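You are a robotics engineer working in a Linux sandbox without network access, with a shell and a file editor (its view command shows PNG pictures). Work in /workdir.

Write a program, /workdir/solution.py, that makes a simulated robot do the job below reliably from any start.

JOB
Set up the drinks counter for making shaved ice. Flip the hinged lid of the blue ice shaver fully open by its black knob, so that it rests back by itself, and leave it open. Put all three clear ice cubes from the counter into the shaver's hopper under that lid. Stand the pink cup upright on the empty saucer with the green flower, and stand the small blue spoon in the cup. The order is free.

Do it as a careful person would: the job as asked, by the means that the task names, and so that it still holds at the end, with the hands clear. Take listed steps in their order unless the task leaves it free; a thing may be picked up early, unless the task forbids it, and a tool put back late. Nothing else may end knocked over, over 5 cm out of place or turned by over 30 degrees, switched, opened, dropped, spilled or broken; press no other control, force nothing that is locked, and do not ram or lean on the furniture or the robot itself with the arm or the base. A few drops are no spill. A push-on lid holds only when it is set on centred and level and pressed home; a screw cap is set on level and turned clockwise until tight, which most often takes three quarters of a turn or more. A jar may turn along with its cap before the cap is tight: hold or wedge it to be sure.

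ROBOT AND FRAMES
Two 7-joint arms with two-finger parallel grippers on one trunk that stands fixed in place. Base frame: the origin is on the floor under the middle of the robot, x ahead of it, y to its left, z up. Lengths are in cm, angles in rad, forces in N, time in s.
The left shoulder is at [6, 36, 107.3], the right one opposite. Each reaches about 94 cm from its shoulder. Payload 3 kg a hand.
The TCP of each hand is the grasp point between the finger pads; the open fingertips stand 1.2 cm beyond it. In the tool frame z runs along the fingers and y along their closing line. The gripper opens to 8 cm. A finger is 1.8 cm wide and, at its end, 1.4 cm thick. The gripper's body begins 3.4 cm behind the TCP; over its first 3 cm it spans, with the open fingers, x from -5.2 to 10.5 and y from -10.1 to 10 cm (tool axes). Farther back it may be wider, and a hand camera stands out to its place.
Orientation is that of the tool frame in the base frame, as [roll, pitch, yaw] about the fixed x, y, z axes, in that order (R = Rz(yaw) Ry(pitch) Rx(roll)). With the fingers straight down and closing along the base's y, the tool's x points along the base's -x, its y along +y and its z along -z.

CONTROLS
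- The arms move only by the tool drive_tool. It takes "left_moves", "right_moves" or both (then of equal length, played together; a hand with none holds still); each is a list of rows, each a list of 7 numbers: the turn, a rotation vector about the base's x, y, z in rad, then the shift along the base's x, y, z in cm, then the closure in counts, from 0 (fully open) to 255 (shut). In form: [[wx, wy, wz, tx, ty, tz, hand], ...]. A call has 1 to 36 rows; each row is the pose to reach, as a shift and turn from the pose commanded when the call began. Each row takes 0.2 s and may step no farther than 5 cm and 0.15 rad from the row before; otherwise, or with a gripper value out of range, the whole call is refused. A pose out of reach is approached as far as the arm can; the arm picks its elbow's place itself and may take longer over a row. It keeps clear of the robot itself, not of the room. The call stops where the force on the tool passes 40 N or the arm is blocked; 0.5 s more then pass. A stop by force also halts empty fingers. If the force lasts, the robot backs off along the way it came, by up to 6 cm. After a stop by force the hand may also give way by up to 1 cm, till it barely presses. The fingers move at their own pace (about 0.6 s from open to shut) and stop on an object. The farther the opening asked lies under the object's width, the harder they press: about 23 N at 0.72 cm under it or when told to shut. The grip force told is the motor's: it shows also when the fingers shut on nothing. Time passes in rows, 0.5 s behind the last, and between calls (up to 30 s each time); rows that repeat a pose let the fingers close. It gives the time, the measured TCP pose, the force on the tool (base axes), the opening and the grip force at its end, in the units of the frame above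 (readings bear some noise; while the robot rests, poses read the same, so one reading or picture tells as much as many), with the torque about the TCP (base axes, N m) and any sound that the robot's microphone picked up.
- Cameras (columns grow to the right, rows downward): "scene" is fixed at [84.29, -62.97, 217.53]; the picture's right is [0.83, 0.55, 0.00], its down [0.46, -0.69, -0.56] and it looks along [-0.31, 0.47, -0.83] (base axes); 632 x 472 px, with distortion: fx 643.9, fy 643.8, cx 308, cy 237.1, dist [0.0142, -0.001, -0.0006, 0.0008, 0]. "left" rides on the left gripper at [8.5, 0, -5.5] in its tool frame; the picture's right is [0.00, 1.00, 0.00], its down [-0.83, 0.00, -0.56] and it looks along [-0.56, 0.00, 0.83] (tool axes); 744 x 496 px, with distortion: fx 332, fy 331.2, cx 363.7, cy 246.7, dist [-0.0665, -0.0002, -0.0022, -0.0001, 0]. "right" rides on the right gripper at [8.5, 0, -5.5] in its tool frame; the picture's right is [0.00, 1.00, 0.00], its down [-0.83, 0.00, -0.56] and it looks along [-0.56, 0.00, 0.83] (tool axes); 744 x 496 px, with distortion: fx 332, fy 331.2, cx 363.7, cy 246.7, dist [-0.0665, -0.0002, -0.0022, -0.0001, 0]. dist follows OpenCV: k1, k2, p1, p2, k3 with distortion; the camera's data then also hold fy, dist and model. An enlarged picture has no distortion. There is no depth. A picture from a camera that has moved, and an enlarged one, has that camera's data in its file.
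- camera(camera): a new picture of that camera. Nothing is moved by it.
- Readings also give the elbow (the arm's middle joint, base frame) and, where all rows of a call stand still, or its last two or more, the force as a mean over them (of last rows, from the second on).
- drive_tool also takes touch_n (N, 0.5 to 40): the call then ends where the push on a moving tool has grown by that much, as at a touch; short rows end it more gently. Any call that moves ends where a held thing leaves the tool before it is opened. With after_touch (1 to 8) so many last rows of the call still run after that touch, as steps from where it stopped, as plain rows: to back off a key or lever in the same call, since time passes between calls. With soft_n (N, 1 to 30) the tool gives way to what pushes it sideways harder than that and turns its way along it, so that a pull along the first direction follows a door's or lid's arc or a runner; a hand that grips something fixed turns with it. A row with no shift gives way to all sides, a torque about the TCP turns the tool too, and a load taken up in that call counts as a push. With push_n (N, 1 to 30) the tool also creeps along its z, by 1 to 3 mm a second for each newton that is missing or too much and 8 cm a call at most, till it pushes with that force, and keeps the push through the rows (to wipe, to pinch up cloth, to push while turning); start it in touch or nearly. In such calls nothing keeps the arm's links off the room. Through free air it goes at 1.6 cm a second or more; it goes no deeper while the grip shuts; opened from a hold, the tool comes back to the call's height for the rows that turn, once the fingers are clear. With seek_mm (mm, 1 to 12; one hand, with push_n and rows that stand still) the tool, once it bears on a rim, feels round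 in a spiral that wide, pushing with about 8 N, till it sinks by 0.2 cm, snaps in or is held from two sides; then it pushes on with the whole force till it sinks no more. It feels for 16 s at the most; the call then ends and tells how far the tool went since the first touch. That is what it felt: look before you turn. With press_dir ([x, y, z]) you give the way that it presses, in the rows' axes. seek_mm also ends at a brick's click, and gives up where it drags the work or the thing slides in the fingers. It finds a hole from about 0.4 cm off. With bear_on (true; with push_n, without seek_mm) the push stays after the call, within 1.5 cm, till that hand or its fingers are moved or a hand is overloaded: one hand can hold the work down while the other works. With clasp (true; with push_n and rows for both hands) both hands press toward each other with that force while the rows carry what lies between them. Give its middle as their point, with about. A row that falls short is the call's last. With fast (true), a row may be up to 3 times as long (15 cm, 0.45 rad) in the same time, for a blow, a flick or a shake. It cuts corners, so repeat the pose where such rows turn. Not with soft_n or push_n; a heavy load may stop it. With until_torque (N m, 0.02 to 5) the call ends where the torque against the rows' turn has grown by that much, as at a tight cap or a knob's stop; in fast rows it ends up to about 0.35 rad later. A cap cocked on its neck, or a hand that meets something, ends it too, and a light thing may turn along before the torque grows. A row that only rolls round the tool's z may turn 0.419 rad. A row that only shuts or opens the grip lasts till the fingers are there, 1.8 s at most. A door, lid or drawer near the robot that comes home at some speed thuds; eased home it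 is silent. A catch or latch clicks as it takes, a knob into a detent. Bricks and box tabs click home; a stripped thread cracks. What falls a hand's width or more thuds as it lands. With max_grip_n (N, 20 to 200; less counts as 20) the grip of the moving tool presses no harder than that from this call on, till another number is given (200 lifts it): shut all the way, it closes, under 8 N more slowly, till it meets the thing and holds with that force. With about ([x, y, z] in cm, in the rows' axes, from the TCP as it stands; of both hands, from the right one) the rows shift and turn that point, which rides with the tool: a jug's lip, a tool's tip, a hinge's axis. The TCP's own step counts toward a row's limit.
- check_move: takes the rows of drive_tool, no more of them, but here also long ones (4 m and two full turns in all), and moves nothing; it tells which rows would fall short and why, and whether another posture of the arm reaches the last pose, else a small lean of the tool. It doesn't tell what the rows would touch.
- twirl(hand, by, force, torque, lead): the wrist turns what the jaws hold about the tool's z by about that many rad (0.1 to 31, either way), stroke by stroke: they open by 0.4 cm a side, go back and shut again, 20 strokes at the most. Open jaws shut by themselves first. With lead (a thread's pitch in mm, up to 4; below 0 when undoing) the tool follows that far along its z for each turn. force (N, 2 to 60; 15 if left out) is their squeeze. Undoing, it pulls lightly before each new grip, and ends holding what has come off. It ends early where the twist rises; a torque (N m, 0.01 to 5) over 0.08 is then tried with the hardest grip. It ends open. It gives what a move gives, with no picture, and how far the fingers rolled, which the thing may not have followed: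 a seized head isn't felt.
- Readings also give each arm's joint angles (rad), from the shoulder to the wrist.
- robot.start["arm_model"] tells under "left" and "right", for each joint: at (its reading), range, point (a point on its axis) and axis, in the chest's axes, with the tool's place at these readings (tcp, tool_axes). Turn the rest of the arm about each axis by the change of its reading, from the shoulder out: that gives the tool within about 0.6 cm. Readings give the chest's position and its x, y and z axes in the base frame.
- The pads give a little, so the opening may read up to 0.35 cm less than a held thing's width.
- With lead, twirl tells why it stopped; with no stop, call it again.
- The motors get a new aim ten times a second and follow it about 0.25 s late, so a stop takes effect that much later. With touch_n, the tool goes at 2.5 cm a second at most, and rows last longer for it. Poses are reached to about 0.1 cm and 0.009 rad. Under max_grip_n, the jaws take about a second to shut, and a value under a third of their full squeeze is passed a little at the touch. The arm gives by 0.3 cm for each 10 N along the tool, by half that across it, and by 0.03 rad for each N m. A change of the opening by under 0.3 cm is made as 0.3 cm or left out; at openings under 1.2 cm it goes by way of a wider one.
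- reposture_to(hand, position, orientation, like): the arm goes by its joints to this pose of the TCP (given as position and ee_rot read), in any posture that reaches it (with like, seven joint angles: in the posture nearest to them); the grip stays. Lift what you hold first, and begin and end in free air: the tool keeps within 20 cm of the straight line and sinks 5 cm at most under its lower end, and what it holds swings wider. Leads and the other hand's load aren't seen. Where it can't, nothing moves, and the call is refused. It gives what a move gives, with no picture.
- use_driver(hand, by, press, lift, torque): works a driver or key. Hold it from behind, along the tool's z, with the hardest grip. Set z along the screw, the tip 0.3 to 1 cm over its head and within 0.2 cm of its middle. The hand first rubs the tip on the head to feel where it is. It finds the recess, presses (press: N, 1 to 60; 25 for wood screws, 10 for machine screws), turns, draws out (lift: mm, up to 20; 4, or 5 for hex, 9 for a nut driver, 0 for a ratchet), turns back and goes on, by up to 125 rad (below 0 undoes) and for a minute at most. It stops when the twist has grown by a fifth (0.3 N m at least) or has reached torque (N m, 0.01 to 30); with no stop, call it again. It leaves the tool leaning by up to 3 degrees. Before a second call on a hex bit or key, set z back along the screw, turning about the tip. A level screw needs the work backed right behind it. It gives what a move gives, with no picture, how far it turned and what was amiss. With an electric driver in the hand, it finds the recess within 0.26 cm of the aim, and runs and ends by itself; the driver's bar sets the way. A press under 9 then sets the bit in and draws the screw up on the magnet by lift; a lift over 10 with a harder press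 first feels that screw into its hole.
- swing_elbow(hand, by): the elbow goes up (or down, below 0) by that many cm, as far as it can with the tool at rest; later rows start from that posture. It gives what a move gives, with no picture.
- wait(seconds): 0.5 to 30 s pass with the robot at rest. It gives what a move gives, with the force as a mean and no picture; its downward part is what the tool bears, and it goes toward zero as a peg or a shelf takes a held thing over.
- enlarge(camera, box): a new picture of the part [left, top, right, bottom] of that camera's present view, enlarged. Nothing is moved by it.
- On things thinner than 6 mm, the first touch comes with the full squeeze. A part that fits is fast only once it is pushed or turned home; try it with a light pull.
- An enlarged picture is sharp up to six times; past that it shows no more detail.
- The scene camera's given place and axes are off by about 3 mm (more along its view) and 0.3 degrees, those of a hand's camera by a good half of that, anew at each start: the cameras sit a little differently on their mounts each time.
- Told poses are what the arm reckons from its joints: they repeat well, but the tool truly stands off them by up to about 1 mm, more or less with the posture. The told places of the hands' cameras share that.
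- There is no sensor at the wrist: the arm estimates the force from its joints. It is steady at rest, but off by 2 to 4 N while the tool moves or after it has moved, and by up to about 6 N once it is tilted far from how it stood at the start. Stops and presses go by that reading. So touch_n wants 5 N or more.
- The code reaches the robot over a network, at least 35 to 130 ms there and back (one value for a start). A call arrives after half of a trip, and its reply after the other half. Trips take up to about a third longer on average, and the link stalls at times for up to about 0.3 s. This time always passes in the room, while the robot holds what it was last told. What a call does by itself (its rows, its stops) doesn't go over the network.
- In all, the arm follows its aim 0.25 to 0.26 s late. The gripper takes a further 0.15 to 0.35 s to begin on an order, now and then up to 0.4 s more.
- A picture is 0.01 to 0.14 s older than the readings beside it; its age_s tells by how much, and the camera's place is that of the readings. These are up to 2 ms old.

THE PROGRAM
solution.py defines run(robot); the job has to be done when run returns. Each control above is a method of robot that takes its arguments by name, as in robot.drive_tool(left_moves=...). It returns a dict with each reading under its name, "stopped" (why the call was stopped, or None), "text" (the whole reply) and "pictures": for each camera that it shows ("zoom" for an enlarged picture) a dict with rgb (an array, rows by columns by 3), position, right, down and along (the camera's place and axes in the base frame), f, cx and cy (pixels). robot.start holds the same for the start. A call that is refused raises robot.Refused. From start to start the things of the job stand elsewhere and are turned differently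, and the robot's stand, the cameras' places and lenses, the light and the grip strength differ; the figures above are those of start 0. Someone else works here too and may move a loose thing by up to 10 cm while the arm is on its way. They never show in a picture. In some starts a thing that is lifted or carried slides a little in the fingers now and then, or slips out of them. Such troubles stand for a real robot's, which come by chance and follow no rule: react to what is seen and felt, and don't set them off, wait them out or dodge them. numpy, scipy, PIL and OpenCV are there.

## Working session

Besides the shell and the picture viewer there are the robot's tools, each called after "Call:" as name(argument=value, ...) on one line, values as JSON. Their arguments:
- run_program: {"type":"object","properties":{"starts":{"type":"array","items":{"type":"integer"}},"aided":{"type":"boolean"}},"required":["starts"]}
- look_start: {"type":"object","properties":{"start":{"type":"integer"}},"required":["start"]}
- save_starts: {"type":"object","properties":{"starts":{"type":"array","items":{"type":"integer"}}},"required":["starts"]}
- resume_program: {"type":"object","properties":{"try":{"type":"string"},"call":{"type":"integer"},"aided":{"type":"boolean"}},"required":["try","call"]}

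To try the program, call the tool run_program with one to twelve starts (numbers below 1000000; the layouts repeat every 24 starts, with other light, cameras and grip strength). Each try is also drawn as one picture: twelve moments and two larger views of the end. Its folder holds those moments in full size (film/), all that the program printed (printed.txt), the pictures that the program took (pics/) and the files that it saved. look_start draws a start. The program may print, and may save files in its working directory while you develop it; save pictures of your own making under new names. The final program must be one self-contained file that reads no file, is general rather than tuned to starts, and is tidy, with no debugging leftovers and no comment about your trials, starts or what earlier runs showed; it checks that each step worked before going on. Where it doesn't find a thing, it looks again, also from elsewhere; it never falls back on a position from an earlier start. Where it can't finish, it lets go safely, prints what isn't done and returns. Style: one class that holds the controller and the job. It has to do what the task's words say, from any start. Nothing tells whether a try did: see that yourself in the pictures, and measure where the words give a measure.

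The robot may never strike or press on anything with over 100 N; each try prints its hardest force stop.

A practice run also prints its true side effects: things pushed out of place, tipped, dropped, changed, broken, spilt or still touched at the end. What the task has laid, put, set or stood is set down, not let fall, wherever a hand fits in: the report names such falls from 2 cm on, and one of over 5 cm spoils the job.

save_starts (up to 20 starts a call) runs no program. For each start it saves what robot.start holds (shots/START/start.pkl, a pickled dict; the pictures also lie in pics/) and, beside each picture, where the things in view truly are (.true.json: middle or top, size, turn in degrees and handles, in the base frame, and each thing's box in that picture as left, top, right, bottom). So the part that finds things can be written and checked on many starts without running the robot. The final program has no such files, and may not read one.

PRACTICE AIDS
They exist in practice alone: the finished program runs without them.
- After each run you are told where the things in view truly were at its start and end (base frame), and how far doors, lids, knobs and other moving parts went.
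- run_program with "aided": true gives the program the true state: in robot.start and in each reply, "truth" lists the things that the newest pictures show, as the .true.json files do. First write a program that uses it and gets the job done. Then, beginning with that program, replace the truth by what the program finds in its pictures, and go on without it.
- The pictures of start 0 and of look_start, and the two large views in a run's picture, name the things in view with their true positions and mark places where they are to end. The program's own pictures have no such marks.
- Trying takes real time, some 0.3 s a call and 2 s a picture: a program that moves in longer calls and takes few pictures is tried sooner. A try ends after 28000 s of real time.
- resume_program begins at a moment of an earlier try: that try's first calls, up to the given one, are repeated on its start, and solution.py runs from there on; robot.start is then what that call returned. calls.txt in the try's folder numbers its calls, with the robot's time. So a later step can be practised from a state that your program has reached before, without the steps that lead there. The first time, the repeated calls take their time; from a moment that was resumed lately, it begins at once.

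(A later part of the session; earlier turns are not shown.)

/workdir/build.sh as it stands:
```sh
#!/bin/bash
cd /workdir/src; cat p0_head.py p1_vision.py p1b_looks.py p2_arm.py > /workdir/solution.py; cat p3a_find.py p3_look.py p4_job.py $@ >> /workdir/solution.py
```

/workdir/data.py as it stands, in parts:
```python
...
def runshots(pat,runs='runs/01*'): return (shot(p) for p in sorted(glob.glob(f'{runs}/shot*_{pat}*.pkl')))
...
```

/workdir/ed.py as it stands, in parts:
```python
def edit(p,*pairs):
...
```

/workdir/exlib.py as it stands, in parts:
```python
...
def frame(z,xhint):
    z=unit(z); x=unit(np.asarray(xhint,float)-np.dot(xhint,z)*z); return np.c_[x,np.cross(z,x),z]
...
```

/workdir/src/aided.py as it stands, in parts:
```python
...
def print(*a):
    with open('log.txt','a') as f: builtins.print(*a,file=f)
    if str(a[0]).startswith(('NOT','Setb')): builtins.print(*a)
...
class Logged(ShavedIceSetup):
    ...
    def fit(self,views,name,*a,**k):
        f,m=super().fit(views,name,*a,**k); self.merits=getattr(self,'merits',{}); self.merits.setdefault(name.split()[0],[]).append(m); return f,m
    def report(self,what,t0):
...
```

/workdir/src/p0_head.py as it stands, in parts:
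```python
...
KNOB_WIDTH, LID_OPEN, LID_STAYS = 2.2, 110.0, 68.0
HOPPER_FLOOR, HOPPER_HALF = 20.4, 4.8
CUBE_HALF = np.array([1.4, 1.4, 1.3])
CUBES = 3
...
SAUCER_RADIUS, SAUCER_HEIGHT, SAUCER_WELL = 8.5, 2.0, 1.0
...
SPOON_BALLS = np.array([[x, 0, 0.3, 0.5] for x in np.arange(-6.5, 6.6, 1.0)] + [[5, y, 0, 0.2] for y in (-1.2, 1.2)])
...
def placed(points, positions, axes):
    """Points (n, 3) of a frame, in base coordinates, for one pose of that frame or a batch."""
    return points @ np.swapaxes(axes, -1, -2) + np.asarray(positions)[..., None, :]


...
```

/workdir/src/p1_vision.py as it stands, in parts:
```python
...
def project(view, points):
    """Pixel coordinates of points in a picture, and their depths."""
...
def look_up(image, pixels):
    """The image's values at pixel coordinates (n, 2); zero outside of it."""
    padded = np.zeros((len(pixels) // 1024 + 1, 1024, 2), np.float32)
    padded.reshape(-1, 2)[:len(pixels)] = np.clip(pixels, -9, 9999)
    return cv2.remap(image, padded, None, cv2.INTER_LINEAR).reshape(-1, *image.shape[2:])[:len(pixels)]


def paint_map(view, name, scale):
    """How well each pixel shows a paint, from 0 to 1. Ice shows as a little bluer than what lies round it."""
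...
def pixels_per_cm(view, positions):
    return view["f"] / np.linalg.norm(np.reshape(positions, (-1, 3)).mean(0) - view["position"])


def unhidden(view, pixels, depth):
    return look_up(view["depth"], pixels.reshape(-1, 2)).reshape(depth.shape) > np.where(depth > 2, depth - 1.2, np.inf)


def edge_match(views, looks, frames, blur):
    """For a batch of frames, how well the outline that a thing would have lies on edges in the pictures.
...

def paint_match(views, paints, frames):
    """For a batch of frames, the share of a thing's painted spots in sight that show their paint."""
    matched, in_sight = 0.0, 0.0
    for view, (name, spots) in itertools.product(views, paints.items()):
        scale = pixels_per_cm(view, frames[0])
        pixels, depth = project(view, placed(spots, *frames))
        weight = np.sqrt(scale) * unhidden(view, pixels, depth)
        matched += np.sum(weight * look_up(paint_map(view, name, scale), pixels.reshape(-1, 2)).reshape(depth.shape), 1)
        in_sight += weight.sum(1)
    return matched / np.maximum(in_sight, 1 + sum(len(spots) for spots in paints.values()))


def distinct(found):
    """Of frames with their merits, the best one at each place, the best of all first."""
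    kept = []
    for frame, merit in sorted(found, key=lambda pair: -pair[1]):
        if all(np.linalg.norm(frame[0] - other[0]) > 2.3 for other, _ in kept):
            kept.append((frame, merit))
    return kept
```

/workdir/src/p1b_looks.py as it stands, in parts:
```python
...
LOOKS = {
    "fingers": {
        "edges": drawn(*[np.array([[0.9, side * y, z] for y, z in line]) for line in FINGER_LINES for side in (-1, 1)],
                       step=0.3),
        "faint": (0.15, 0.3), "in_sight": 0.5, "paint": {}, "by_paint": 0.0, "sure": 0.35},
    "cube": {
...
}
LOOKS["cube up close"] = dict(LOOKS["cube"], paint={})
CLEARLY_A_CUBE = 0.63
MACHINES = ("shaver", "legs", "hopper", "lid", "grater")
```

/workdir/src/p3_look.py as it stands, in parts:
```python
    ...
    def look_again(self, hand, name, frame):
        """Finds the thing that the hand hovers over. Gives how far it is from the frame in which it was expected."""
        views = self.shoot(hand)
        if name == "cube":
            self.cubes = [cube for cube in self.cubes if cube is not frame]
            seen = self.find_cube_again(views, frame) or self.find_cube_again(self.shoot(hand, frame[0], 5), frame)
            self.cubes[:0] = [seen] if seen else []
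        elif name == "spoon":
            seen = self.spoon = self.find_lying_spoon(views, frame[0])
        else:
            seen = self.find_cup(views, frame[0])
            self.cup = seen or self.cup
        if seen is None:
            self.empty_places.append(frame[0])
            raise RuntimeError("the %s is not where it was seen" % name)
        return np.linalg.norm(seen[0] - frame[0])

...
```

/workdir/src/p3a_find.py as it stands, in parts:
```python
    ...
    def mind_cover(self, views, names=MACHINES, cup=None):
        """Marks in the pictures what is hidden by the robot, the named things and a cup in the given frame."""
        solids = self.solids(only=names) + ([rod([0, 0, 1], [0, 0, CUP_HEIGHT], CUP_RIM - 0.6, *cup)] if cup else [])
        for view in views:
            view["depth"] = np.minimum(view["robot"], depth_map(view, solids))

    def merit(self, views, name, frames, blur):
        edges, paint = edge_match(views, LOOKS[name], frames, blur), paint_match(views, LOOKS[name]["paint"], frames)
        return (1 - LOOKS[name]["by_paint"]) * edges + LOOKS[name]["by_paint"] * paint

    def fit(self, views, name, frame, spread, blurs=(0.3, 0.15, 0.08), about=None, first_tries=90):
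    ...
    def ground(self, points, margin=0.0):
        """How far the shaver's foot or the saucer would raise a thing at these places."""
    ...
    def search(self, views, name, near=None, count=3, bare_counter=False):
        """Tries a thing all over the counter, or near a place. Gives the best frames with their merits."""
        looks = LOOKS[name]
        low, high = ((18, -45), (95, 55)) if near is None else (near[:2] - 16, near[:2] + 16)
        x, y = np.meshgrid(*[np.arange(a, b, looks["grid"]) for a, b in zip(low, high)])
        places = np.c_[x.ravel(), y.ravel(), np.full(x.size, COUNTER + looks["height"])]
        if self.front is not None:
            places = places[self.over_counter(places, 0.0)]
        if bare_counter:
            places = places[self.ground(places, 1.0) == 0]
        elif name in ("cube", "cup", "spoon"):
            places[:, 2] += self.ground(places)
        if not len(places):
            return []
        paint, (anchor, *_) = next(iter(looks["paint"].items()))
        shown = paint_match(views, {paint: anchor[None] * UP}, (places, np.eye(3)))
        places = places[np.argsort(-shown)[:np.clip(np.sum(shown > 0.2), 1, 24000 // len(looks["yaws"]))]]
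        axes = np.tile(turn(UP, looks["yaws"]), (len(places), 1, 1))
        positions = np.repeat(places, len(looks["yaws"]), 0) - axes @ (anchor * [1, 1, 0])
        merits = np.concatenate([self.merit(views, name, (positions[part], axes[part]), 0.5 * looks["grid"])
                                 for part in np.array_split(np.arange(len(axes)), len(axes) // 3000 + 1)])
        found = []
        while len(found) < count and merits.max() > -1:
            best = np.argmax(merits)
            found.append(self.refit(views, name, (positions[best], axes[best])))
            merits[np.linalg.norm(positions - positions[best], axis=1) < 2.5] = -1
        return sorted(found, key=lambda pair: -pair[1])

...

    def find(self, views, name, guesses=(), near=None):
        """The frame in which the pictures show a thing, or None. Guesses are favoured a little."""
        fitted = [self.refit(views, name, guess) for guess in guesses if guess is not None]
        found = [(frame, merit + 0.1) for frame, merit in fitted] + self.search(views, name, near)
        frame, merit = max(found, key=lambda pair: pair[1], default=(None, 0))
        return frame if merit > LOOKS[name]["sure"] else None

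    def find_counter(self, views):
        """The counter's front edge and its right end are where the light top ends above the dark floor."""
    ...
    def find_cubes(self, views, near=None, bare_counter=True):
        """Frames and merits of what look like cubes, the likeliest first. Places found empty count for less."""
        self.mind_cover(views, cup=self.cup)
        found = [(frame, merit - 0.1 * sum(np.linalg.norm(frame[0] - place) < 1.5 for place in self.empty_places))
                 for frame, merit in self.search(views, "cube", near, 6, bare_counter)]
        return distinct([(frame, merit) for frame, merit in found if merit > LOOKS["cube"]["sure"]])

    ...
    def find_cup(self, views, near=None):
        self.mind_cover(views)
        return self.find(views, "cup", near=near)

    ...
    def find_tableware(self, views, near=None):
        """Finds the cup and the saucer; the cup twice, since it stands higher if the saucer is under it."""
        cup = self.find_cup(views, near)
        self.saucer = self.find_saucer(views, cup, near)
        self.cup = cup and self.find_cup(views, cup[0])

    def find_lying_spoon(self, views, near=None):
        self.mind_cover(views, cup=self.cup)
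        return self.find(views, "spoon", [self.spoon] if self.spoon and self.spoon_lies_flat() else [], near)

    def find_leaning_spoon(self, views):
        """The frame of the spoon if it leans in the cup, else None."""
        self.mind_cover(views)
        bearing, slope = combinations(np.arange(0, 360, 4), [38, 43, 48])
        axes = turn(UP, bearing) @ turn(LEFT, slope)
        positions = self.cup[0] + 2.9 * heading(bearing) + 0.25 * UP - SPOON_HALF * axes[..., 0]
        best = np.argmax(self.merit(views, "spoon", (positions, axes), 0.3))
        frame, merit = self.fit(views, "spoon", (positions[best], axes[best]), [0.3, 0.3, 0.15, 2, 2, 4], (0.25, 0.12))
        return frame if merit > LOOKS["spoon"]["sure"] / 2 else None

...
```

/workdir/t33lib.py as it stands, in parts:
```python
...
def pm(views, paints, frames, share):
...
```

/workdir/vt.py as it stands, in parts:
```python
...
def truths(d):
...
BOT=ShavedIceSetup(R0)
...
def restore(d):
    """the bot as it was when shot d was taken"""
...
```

```bash
cd /workdir && cp -r src src_bak18 && grep -n "1\.4\b" src/p*.py | cut -c1-150; grep -n "bare_counter" src/p*.py | cut -c1-160; cat > t35.py <<'EOF'
# effect of a paint in-sight rule on the merits at the true frames
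exec(open('t33lib.py').read())
import collections
R=collections.defaultdict(list)
for run in sorted(glob.glob('runs/01[379]_start*')):
    G={}
    for d in runshots('',run): G.setdefault((d['tag'],round(d['t']/1.5) if d['tag']!='scan' else None),[]).append(d)
    for (tag,t),ds in G.items():
        if tag in('scan','survey','comb_for_cubes'): continue
        views=[restore(d) for d in ds]; b=BOT; TT={k:v for d in ds for k,v in truths(d).items()}
        names={'inspect_shaver':['shaver','lid'],'follow_shaver':['shaver'],'look_at_cup_and_saucer':['cup','saucer'],'inspect_cup':['cup','saucer','spoon'],'look_at_spoon_and_cup':['cup','spoon'],'look_again':['cup']}[tag]
        for n in names:
            if n not in TT: continue
            f=TT[n][0]
            if tag=='look_again' and not(b.loaded>=3 and b.cup and np.linalg.norm(b.cup[0][:2]-b.saucer[:2])>3): continue
            if n=='spoon' and f[0][2]<93: continue
            if n in('shaver','lid'): b.mind_cover(views,['grater'])
            elif n=='saucer': b.mind_cover(views,cup=TT.get('cup',[None])[0])
            else: b.mind_cover(views)
            F=(f[0][None],f[1][None]); L=LOOKS[n]
            R[tag,n].append(L['by_paint']*(pm(views,L['paint'],F,0)[0]-pm(views,L['paint'],F,L['in_sight'])[0]))
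for k,v in R.items(): print(k,len(v),np.sort(v)[::-1][:8].round(2))
EOF
python3 t35.py
```

```text
src/p0_head.py:30:                  [1.1, 0.5, -1.3, 1.7, 0.6, 1.2, 0.0], [0.0, 0.2, 0.0, 1.7, 1.4, 1.5, 0.0],
src/p0_head.py:31:                  [0.0, 0.2, 0.0, 1.7, -1.4, 1.5, 0.0]])
src/p0_head.py:45:CUBE_HALF = np.array([1.4, 1.4, 1.3])
src/p0_head.py:140:    profile = [(0, 1.2), (1.4, 1.2), (0, 0.2), (1.75, 0.2), (0, -0.8), (2.1, -0.8), (2.4, -1.6), (2.7, -2.4)]
src/p1b_looks.py:37:                         np.r_[circle(1, 0.15, 16), circle(0.5, -0.2, 16)] * [2, 1.4, 1] + 5.1 * AHEAD),
src/p1b_looks.py:45:        "paint": {"teal": np.r_[[18 * UP], block([-8, -7, 1], [8, 7, 1.4]), block([-5, -5, 17], [5, 5, 19])],
src/p2_arm.py:144:                              box([3, -1.4, -0.2], [SPOON_HALF, 1.4, 0.2], *self.spoon)]
src/p3a_find.py:63:            height[np.all(off < np.add([10, 9], margin), 1)] = 1.4
src/p4_job.py:440:        hand = self.take("spoon", self.plan_spoon_grasp, (0.3, 1.4), SPOON_BALLS, feel_counter=True)
src/p3_look.py:69:            found = distinct(found + self.find_cubes(views, bare_counter=False) + self.comb_for_cubes())
src/p3_look.py:78:            found += self.find_cubes(views, place, bare_counter=False) if views else []
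src/p3a_find.py:69:    def search(self, views, name, near=None, count=3, bare_counter=False):
src/p3a_find.py:77:        if bare_counter:
src/p3a_find.py:154:    def find_cubes(self, views, near=None, bare_counter=True):
src/p3a_find.py:158:                 for frame, merit in self.search(views, "cube", near, 6, bare_counter)]
('inspect_shaver', 'shaver') 93 [0. 0. 0. 0. 0. 0. 0. 0.]
('inspect_shaver', 'lid') 93 [0. 0. 0. 0. 0. 0. 0. 0.]
('follow_shaver', 'shaver') 100 [0. 0. 0. 0. 0. 0. 0. 0.]
('look_again', 'cup') 25 [0. 0. 0. 0. 0. 0. 0. 0.]
('look_at_cup_and_saucer', 'cup') 26 [0. 0. 0. 0. 0. 0. 0. 0.]
('look_at_cup_and_saucer', 'saucer') 26 [0. 0. 0. 0. 0. 0. 0. 0.]
('inspect_cup', 'cup') 77 [0. 0. 0. 0. 0. 0. 0. 0.]
('inspect_cup', 'saucer') 77 [0.07 0.06 0.05 0.05 0.04 0.03 0.03 0.02]
('look_at_spoon_and_cup', 'cup') 31 [0. 0. 0. 0. 0. 0. 0. 0.]
('look_at_spoon_and_cup', 'spoon') 31 [0. 0. 0. 0. 0. 0. 0. 0.]
('inspect_cup', 'spoon') 52 [0. 0. 0. 0. 0. 0. 0. 0.]
```

```bash
cd /workdir && cat > e2.py <<'EOF'
from ed import edit
edit('p0_head.py', '''HOPPER_FLOOR, HOPPER_HALF = 20.4, 4.8
''', '''FOOT_HEIGHT, HOPPER_FLOOR, HOPPER_HALF = 1.4, 20.4, 4.8
''')
edit('p1_vision.py', ('def paint_match(', 'def distinct('), '''def paint_match(views, paints, frames, least_in_sight=0.0):
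    """For a batch of frames, the share of a thing's painted spots in sight that show their paint."""
    count = sum(len(spots) for spots in paints.values())
    matched, in_sight, whole = 0.0, 0.0, []
    for view, (name, spots) in itertools.product(views, paints.items()):
        scale = pixels_per_cm(view, frames[0])
        pixels, depth = project(view, placed(spots, *frames))
        weight = np.sqrt(scale) * unhidden(view, pixels, depth)
        matched += np.sum(weight * look_up(paint_map(view, name, scale), pixels.reshape(-1, 2)).reshape(depth.shape), 1)
        in_sight += weight.sum(1)
        whole.append(np.sqrt(scale) * count)
    return matched / np.maximum(in_sight, max(1 + count, least_in_sight * min(whole, default=0)))


''')
edit('p1b_looks.py', '''LOOKS["cube up close"] = dict(LOOKS["cube"], paint={})
''', '''LOOKS["cube up close"] = dict(LOOKS["cube"], paint={})
LOOKS["lying spoon"] = dict(LOOKS["spoon"], in_sight=0.7)
''')
edit('p3a_find.py', '''        edges, paint = edge_match(views, LOOKS[name], frames, blur), paint_match(views, LOOKS[name]["paint"], frames)
        return (1 - LOOKS[name]["by_paint"]) * edges + LOOKS[name]["by_paint"] * paint
''', '''        looks = LOOKS[name]
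        return ((1 - looks["by_paint"]) * edge_match(views, looks, frames, blur)
                + looks["by_paint"] * paint_match(views, looks["paint"], frames, looks["in_sight"]))
''', 'margin), 1)] = 1.4', 'margin), 1)] = FOOT_HEIGHT',
'''count=3, bare_counter=False):
        """Tries a thing all over the counter, or near a place. Gives the best frames with their merits."""
''', '''count=3, highest=None):
        """Tries a thing all over the counter, or near a place. Gives the best frames with their merits.

        With highest, it is tried on top of what is no higher than that, and kept away from what is higher.
        """
''', '''        if bare_counter:
            places = places[self.ground(places, 1.0) == 0]
        elif name in ("cube", "cup", "spoon"):
''', '''        if highest is not None:
            places = places[self.ground(places, 1.0) <= highest]
''', 'guesses=(), near=None):', 'guesses=(), near=None, highest=None):',
'self.search(views, name, near)\n', 'self.search(views, name, near, highest=highest)\n',
'near=None, bare_counter=True):', 'near=None, highest=0.0):', 'near, 6, bare_counter)]', 'near, 6, highest)]',
'self.find(views, "cup", near=near)', 'self.find(views, "cup", near=near, highest=FOOT_HEIGHT)',
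('    def find_lying_spoon(', '    def find_leaning_spoon('), '''    def find_lying_spoon(self, views, expected=None):
        """The spoon's frame, or None. The shaver's foot is left out, since it is of much the same blue."""
        self.mind_cover(views, cup=self.cup)
        return self.find(views, "lying spoon", [expected], expected and expected[0], highest=SAUCER_WELL)

''')
edit('p3_look.py', 'self.find_cubes(views, bare_counter=False)', 'self.find_cubes(views, highest=FOOT_HEIGHT)',
 'self.find_cubes(views, place, bare_counter=False)', 'self.find_cubes(views, place, highest=FOOT_HEIGHT)',
 'self.find_lying_spoon(views, frame[0])', 'self.find_lying_spoon(views, frame)')
EOF
python3 e2.py && sed -i "s/self.merits.setdefault(name.split()\[0\],\[\])/self.merits.setdefault(name.replace('lying ','').split()[0],[])/" src/aided.py && ./build.sh && python3 lint.py; awk 'length>120' solution.py; grep -n "def paint_match" -B3 -A18 solution.py
cat > t36.py <<'EOF'
from vt import *
import sys
for run in sorted(glob.glob(sys.argv[1])):
    S=list(runshots('scan*',run)); o=[]
    sets=[(S[:4],False),(S[-4:],False)]+[([d],True) for d in runshots('look_again*',run) if d['state']['loaded']>=3 and d['state']['spoon'] and d['state']['cup'] and np.linalg.norm(d['state']['cup'][0][:2]-d['state']['saucer'][:2])<2]
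    for ds,close in sets:
        views=[restore(d) for d in ds]; b=BOT
        TT={k:v for d in ds for k,v in truths(d).items()}
        if b.front is None:
            b.shaver=TT['shaver'][0]; b.grater=TT['grater'][0]; b.mind_cover(views); b.find_counter(views)
        T=TT.get('spoon',[None])[0]
        if T and T[0][2]>93: T=None
        if not close:
            b.find_tableware(views); o.append('cup %.1f sau %.1f'%(np.linalg.norm((b.cup[0]-TT['cup'][0][0])[:2]),np.linalg.norm((b.saucer-TT['saucer'][0][0])[:2])))
        f=b.find_lying_spoon(views,b.spoon if close else None)
        o.append(('none' if f is None else 'PHANTOM') if T is None else 'MISSED' if f is None else '%.1f'%np.linalg.norm(placed(SPOON_BALLS[:,:3],*f)-placed(SPOON_BALLS[:,:3],*T),axis=1).max())
    print(run[5:],o,flush=True)
EOF
(python3 t36.py 'runs/01[79]_start*' > o0 2>&1 &  python3 t36.py 'runs/01[23]_start*' > o1 2>&1; wait); cat o0 o1 | tr -d "',"
```

```text
unused ['__init__']
no doc ['__init__', 'run', 'passable', 'edge']
[(28669, 549)]
355-    return matched / np.maximum(in_sight, looks["in_sight"] * whole)
356-
357-
358:def paint_match(views, paints, frames, least_in_sight=0.0):
359-    """For a batch of frames, the share of a thing's painted spots in sight that show their paint."""
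360-    count = sum(len(spots) for spots in paints.values())
361-    matched, in_sight, whole = 0.0, 0.0, []
362-    for view, (name, spots) in itertools.product(views, paints.items()):
363-        scale = pixels_per_cm(view, frames[0])
364-        pixels, depth = project(view, placed(spots, *frames))
365-        weight = np.sqrt(scale) * unhidden(view, pixels, depth)
366-        matched += np.sum(weight * look_up(paint_map(view, name, scale), pixels.reshape(-1, 2)).reshape(depth.shape), 1)
367-        in_sight += weight.sum(1)
368-        whole.append(np.sqrt(scale) * count)
369-    return matched / np.maximum(in_sight, max(1 + count, least_in_sight * min(whole, default=0)))
370-
371-
372-def distinct(found):
373-    """Of frames with their merits, the best one at each place, the best of all first."""
374-    kept = []
375-    for frame, merit in sorted(found, key=lambda pair: -pair[1]):
376-        if all(np.linalg.norm(frame[0] - other[0]) > 2.3 for other, _ in kept):
017_start84 [cup 0.1 sau 0.2 0.4 cup 0.1 sau 0.1 none 0.2]
017_start85 [cup 0.2 sau 0.3 0.3 cup 0.3 sau 0.2 none 0.2]
017_start86 [cup 0.0 sau 0.2 0.2 cup 0.1 sau 0.2 none 0.1 0.1]
017_start87 [cup 0.1 sau 0.1 0.2 cup 0.0 sau 0.1 none 0.1]
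017_start88 [cup 0.1 sau 0.1 0.1 cup 0.2 sau 0.2 none 0.2]
017_start89 [cup 0.1 sau 0.2 0.2 cup 0.1 sau 0.2 none 0.1 0.1]
017_start90 [cup 0.0 sau 0.3 0.3 cup 0.2 sau 0.2 none 0.2]
017_start91 [cup 0.1 sau 0.3 0.2 cup 0.2 sau 0.3 none 0.1]
017_start92 [cup 0.1 sau 0.1 0.1 cup 0.1 sau 0.1 none 0.2]
017_start93 [cup 0.0 sau 0.2 0.2 cup 0.2 sau 0.2 none 0.1 0.1]
017_start94 [cup 0.0 sau 0.2 0.1 cup 0.2 sau 0.1 none 0.1]
017_start95 [cup 0.3 sau 0.2 0.2 cup 0.1 sau 0.2 none 0.1]
019_start96 [cup 0.0 sau 0.1 0.1 cup 0.3 sau 0.3 none 0.2 0.3 0.5]
012_start60 [cup 0.1 sau 0.1 0.1 cup 0.1 sau 0.1 none 0.3]
012_start61 [cup 0.2 sau 0.2 0.3 cup 0.2 sau 0.1 none 0.2]
012_start62 [cup 0.1 sau 0.3 0.1 cup 0.2 sau 0.3 none 0.1 0.1]
012_start63 [cup 0.0 sau 0.1 0.1 cup 0.1 sau 0.1 none 0.1]
012_start64 [cup 0.1 sau 0.1 0.1 cup 0.1 sau 0.2 none 0.1]
012_start65 [cup 0.1 sau 0.1 0.1 cup 0.1 sau 0.1 none 0.1 0.1]
012_start66 [cup 0.1 sau 0.2 0.3 cup 0.2 sau 0.2 none 0.2]
012_start67 [cup 0.1 sau 0.3 0.2 cup 0.1 sau 0.2 none 0.1]
012_start68 [cup 0.3 sau 0.2 0.2 cup 0.2 sau 0.2 none 0.1]
012_start69 [cup 0.0 sau 0.0 0.1 cup 0.1 sau 0.0 none 0.0]
012_start70 [cup 0.1 sau 0.1 0.2 cup 0.0 sau 0.1 none 0.1]
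012_start71 [cup 0.1 sau 0.3 0.2 cup 0.2 sau 0.3 none 0.1 0.1]
013_start72 [cup 0.2 sau 0.1 0.1 cup 0.2 sau 0.1 none 0.1]
013_start73 [cup 0.1 sau 0.1 0.2 cup 0.1 sau 0.1 none 0.1]
013_start74 [cup 0.2 sau 0.3 0.3 cup 0.4 sau 0.3 none 0.4 0.4]
013_start75 [cup 0.1 sau 0.1 0.2 cup 0.0 sau 0.2 none 0.2]
013_start76 [cup 0.0 sau 0.1 0.3 cup 0.2 sau 0.0 none 0.1]
013_start77 [cup 0.1 sau 0.1 0.2 cup 0.2 sau 0.1 none 0.1 0.1]
013_start78 [cup 0.1 sau 0.3 0.2 cup 0.1 sau 0.3 none 0.1 0.1 0.1]
013_start79 [cup 0.2 sau 0.3 0.1 cup 0.3 sau 0.4 none 0.1]
013_start80 [cup 0.1 sau 0.1 0.1 cup 0.1 sau 0.1 none 0.2 0.1]
013_start81 [cup 0.1 sau 0.2 0.2 cup 0.1 sau 0.3 none 0.1 0.1]
013_start82 [cup 0.1 sau 0.1 0.1 cup 0.1 sau 0.0 none 0.1]
013_start83 [cup 0.1 sau 0.1 0.1 cup 0.1 sau 0.1 none 0.1 0.1]
```

```bash
cd /workdir && ./build.sh aided.py
```

```text
(no output)
```

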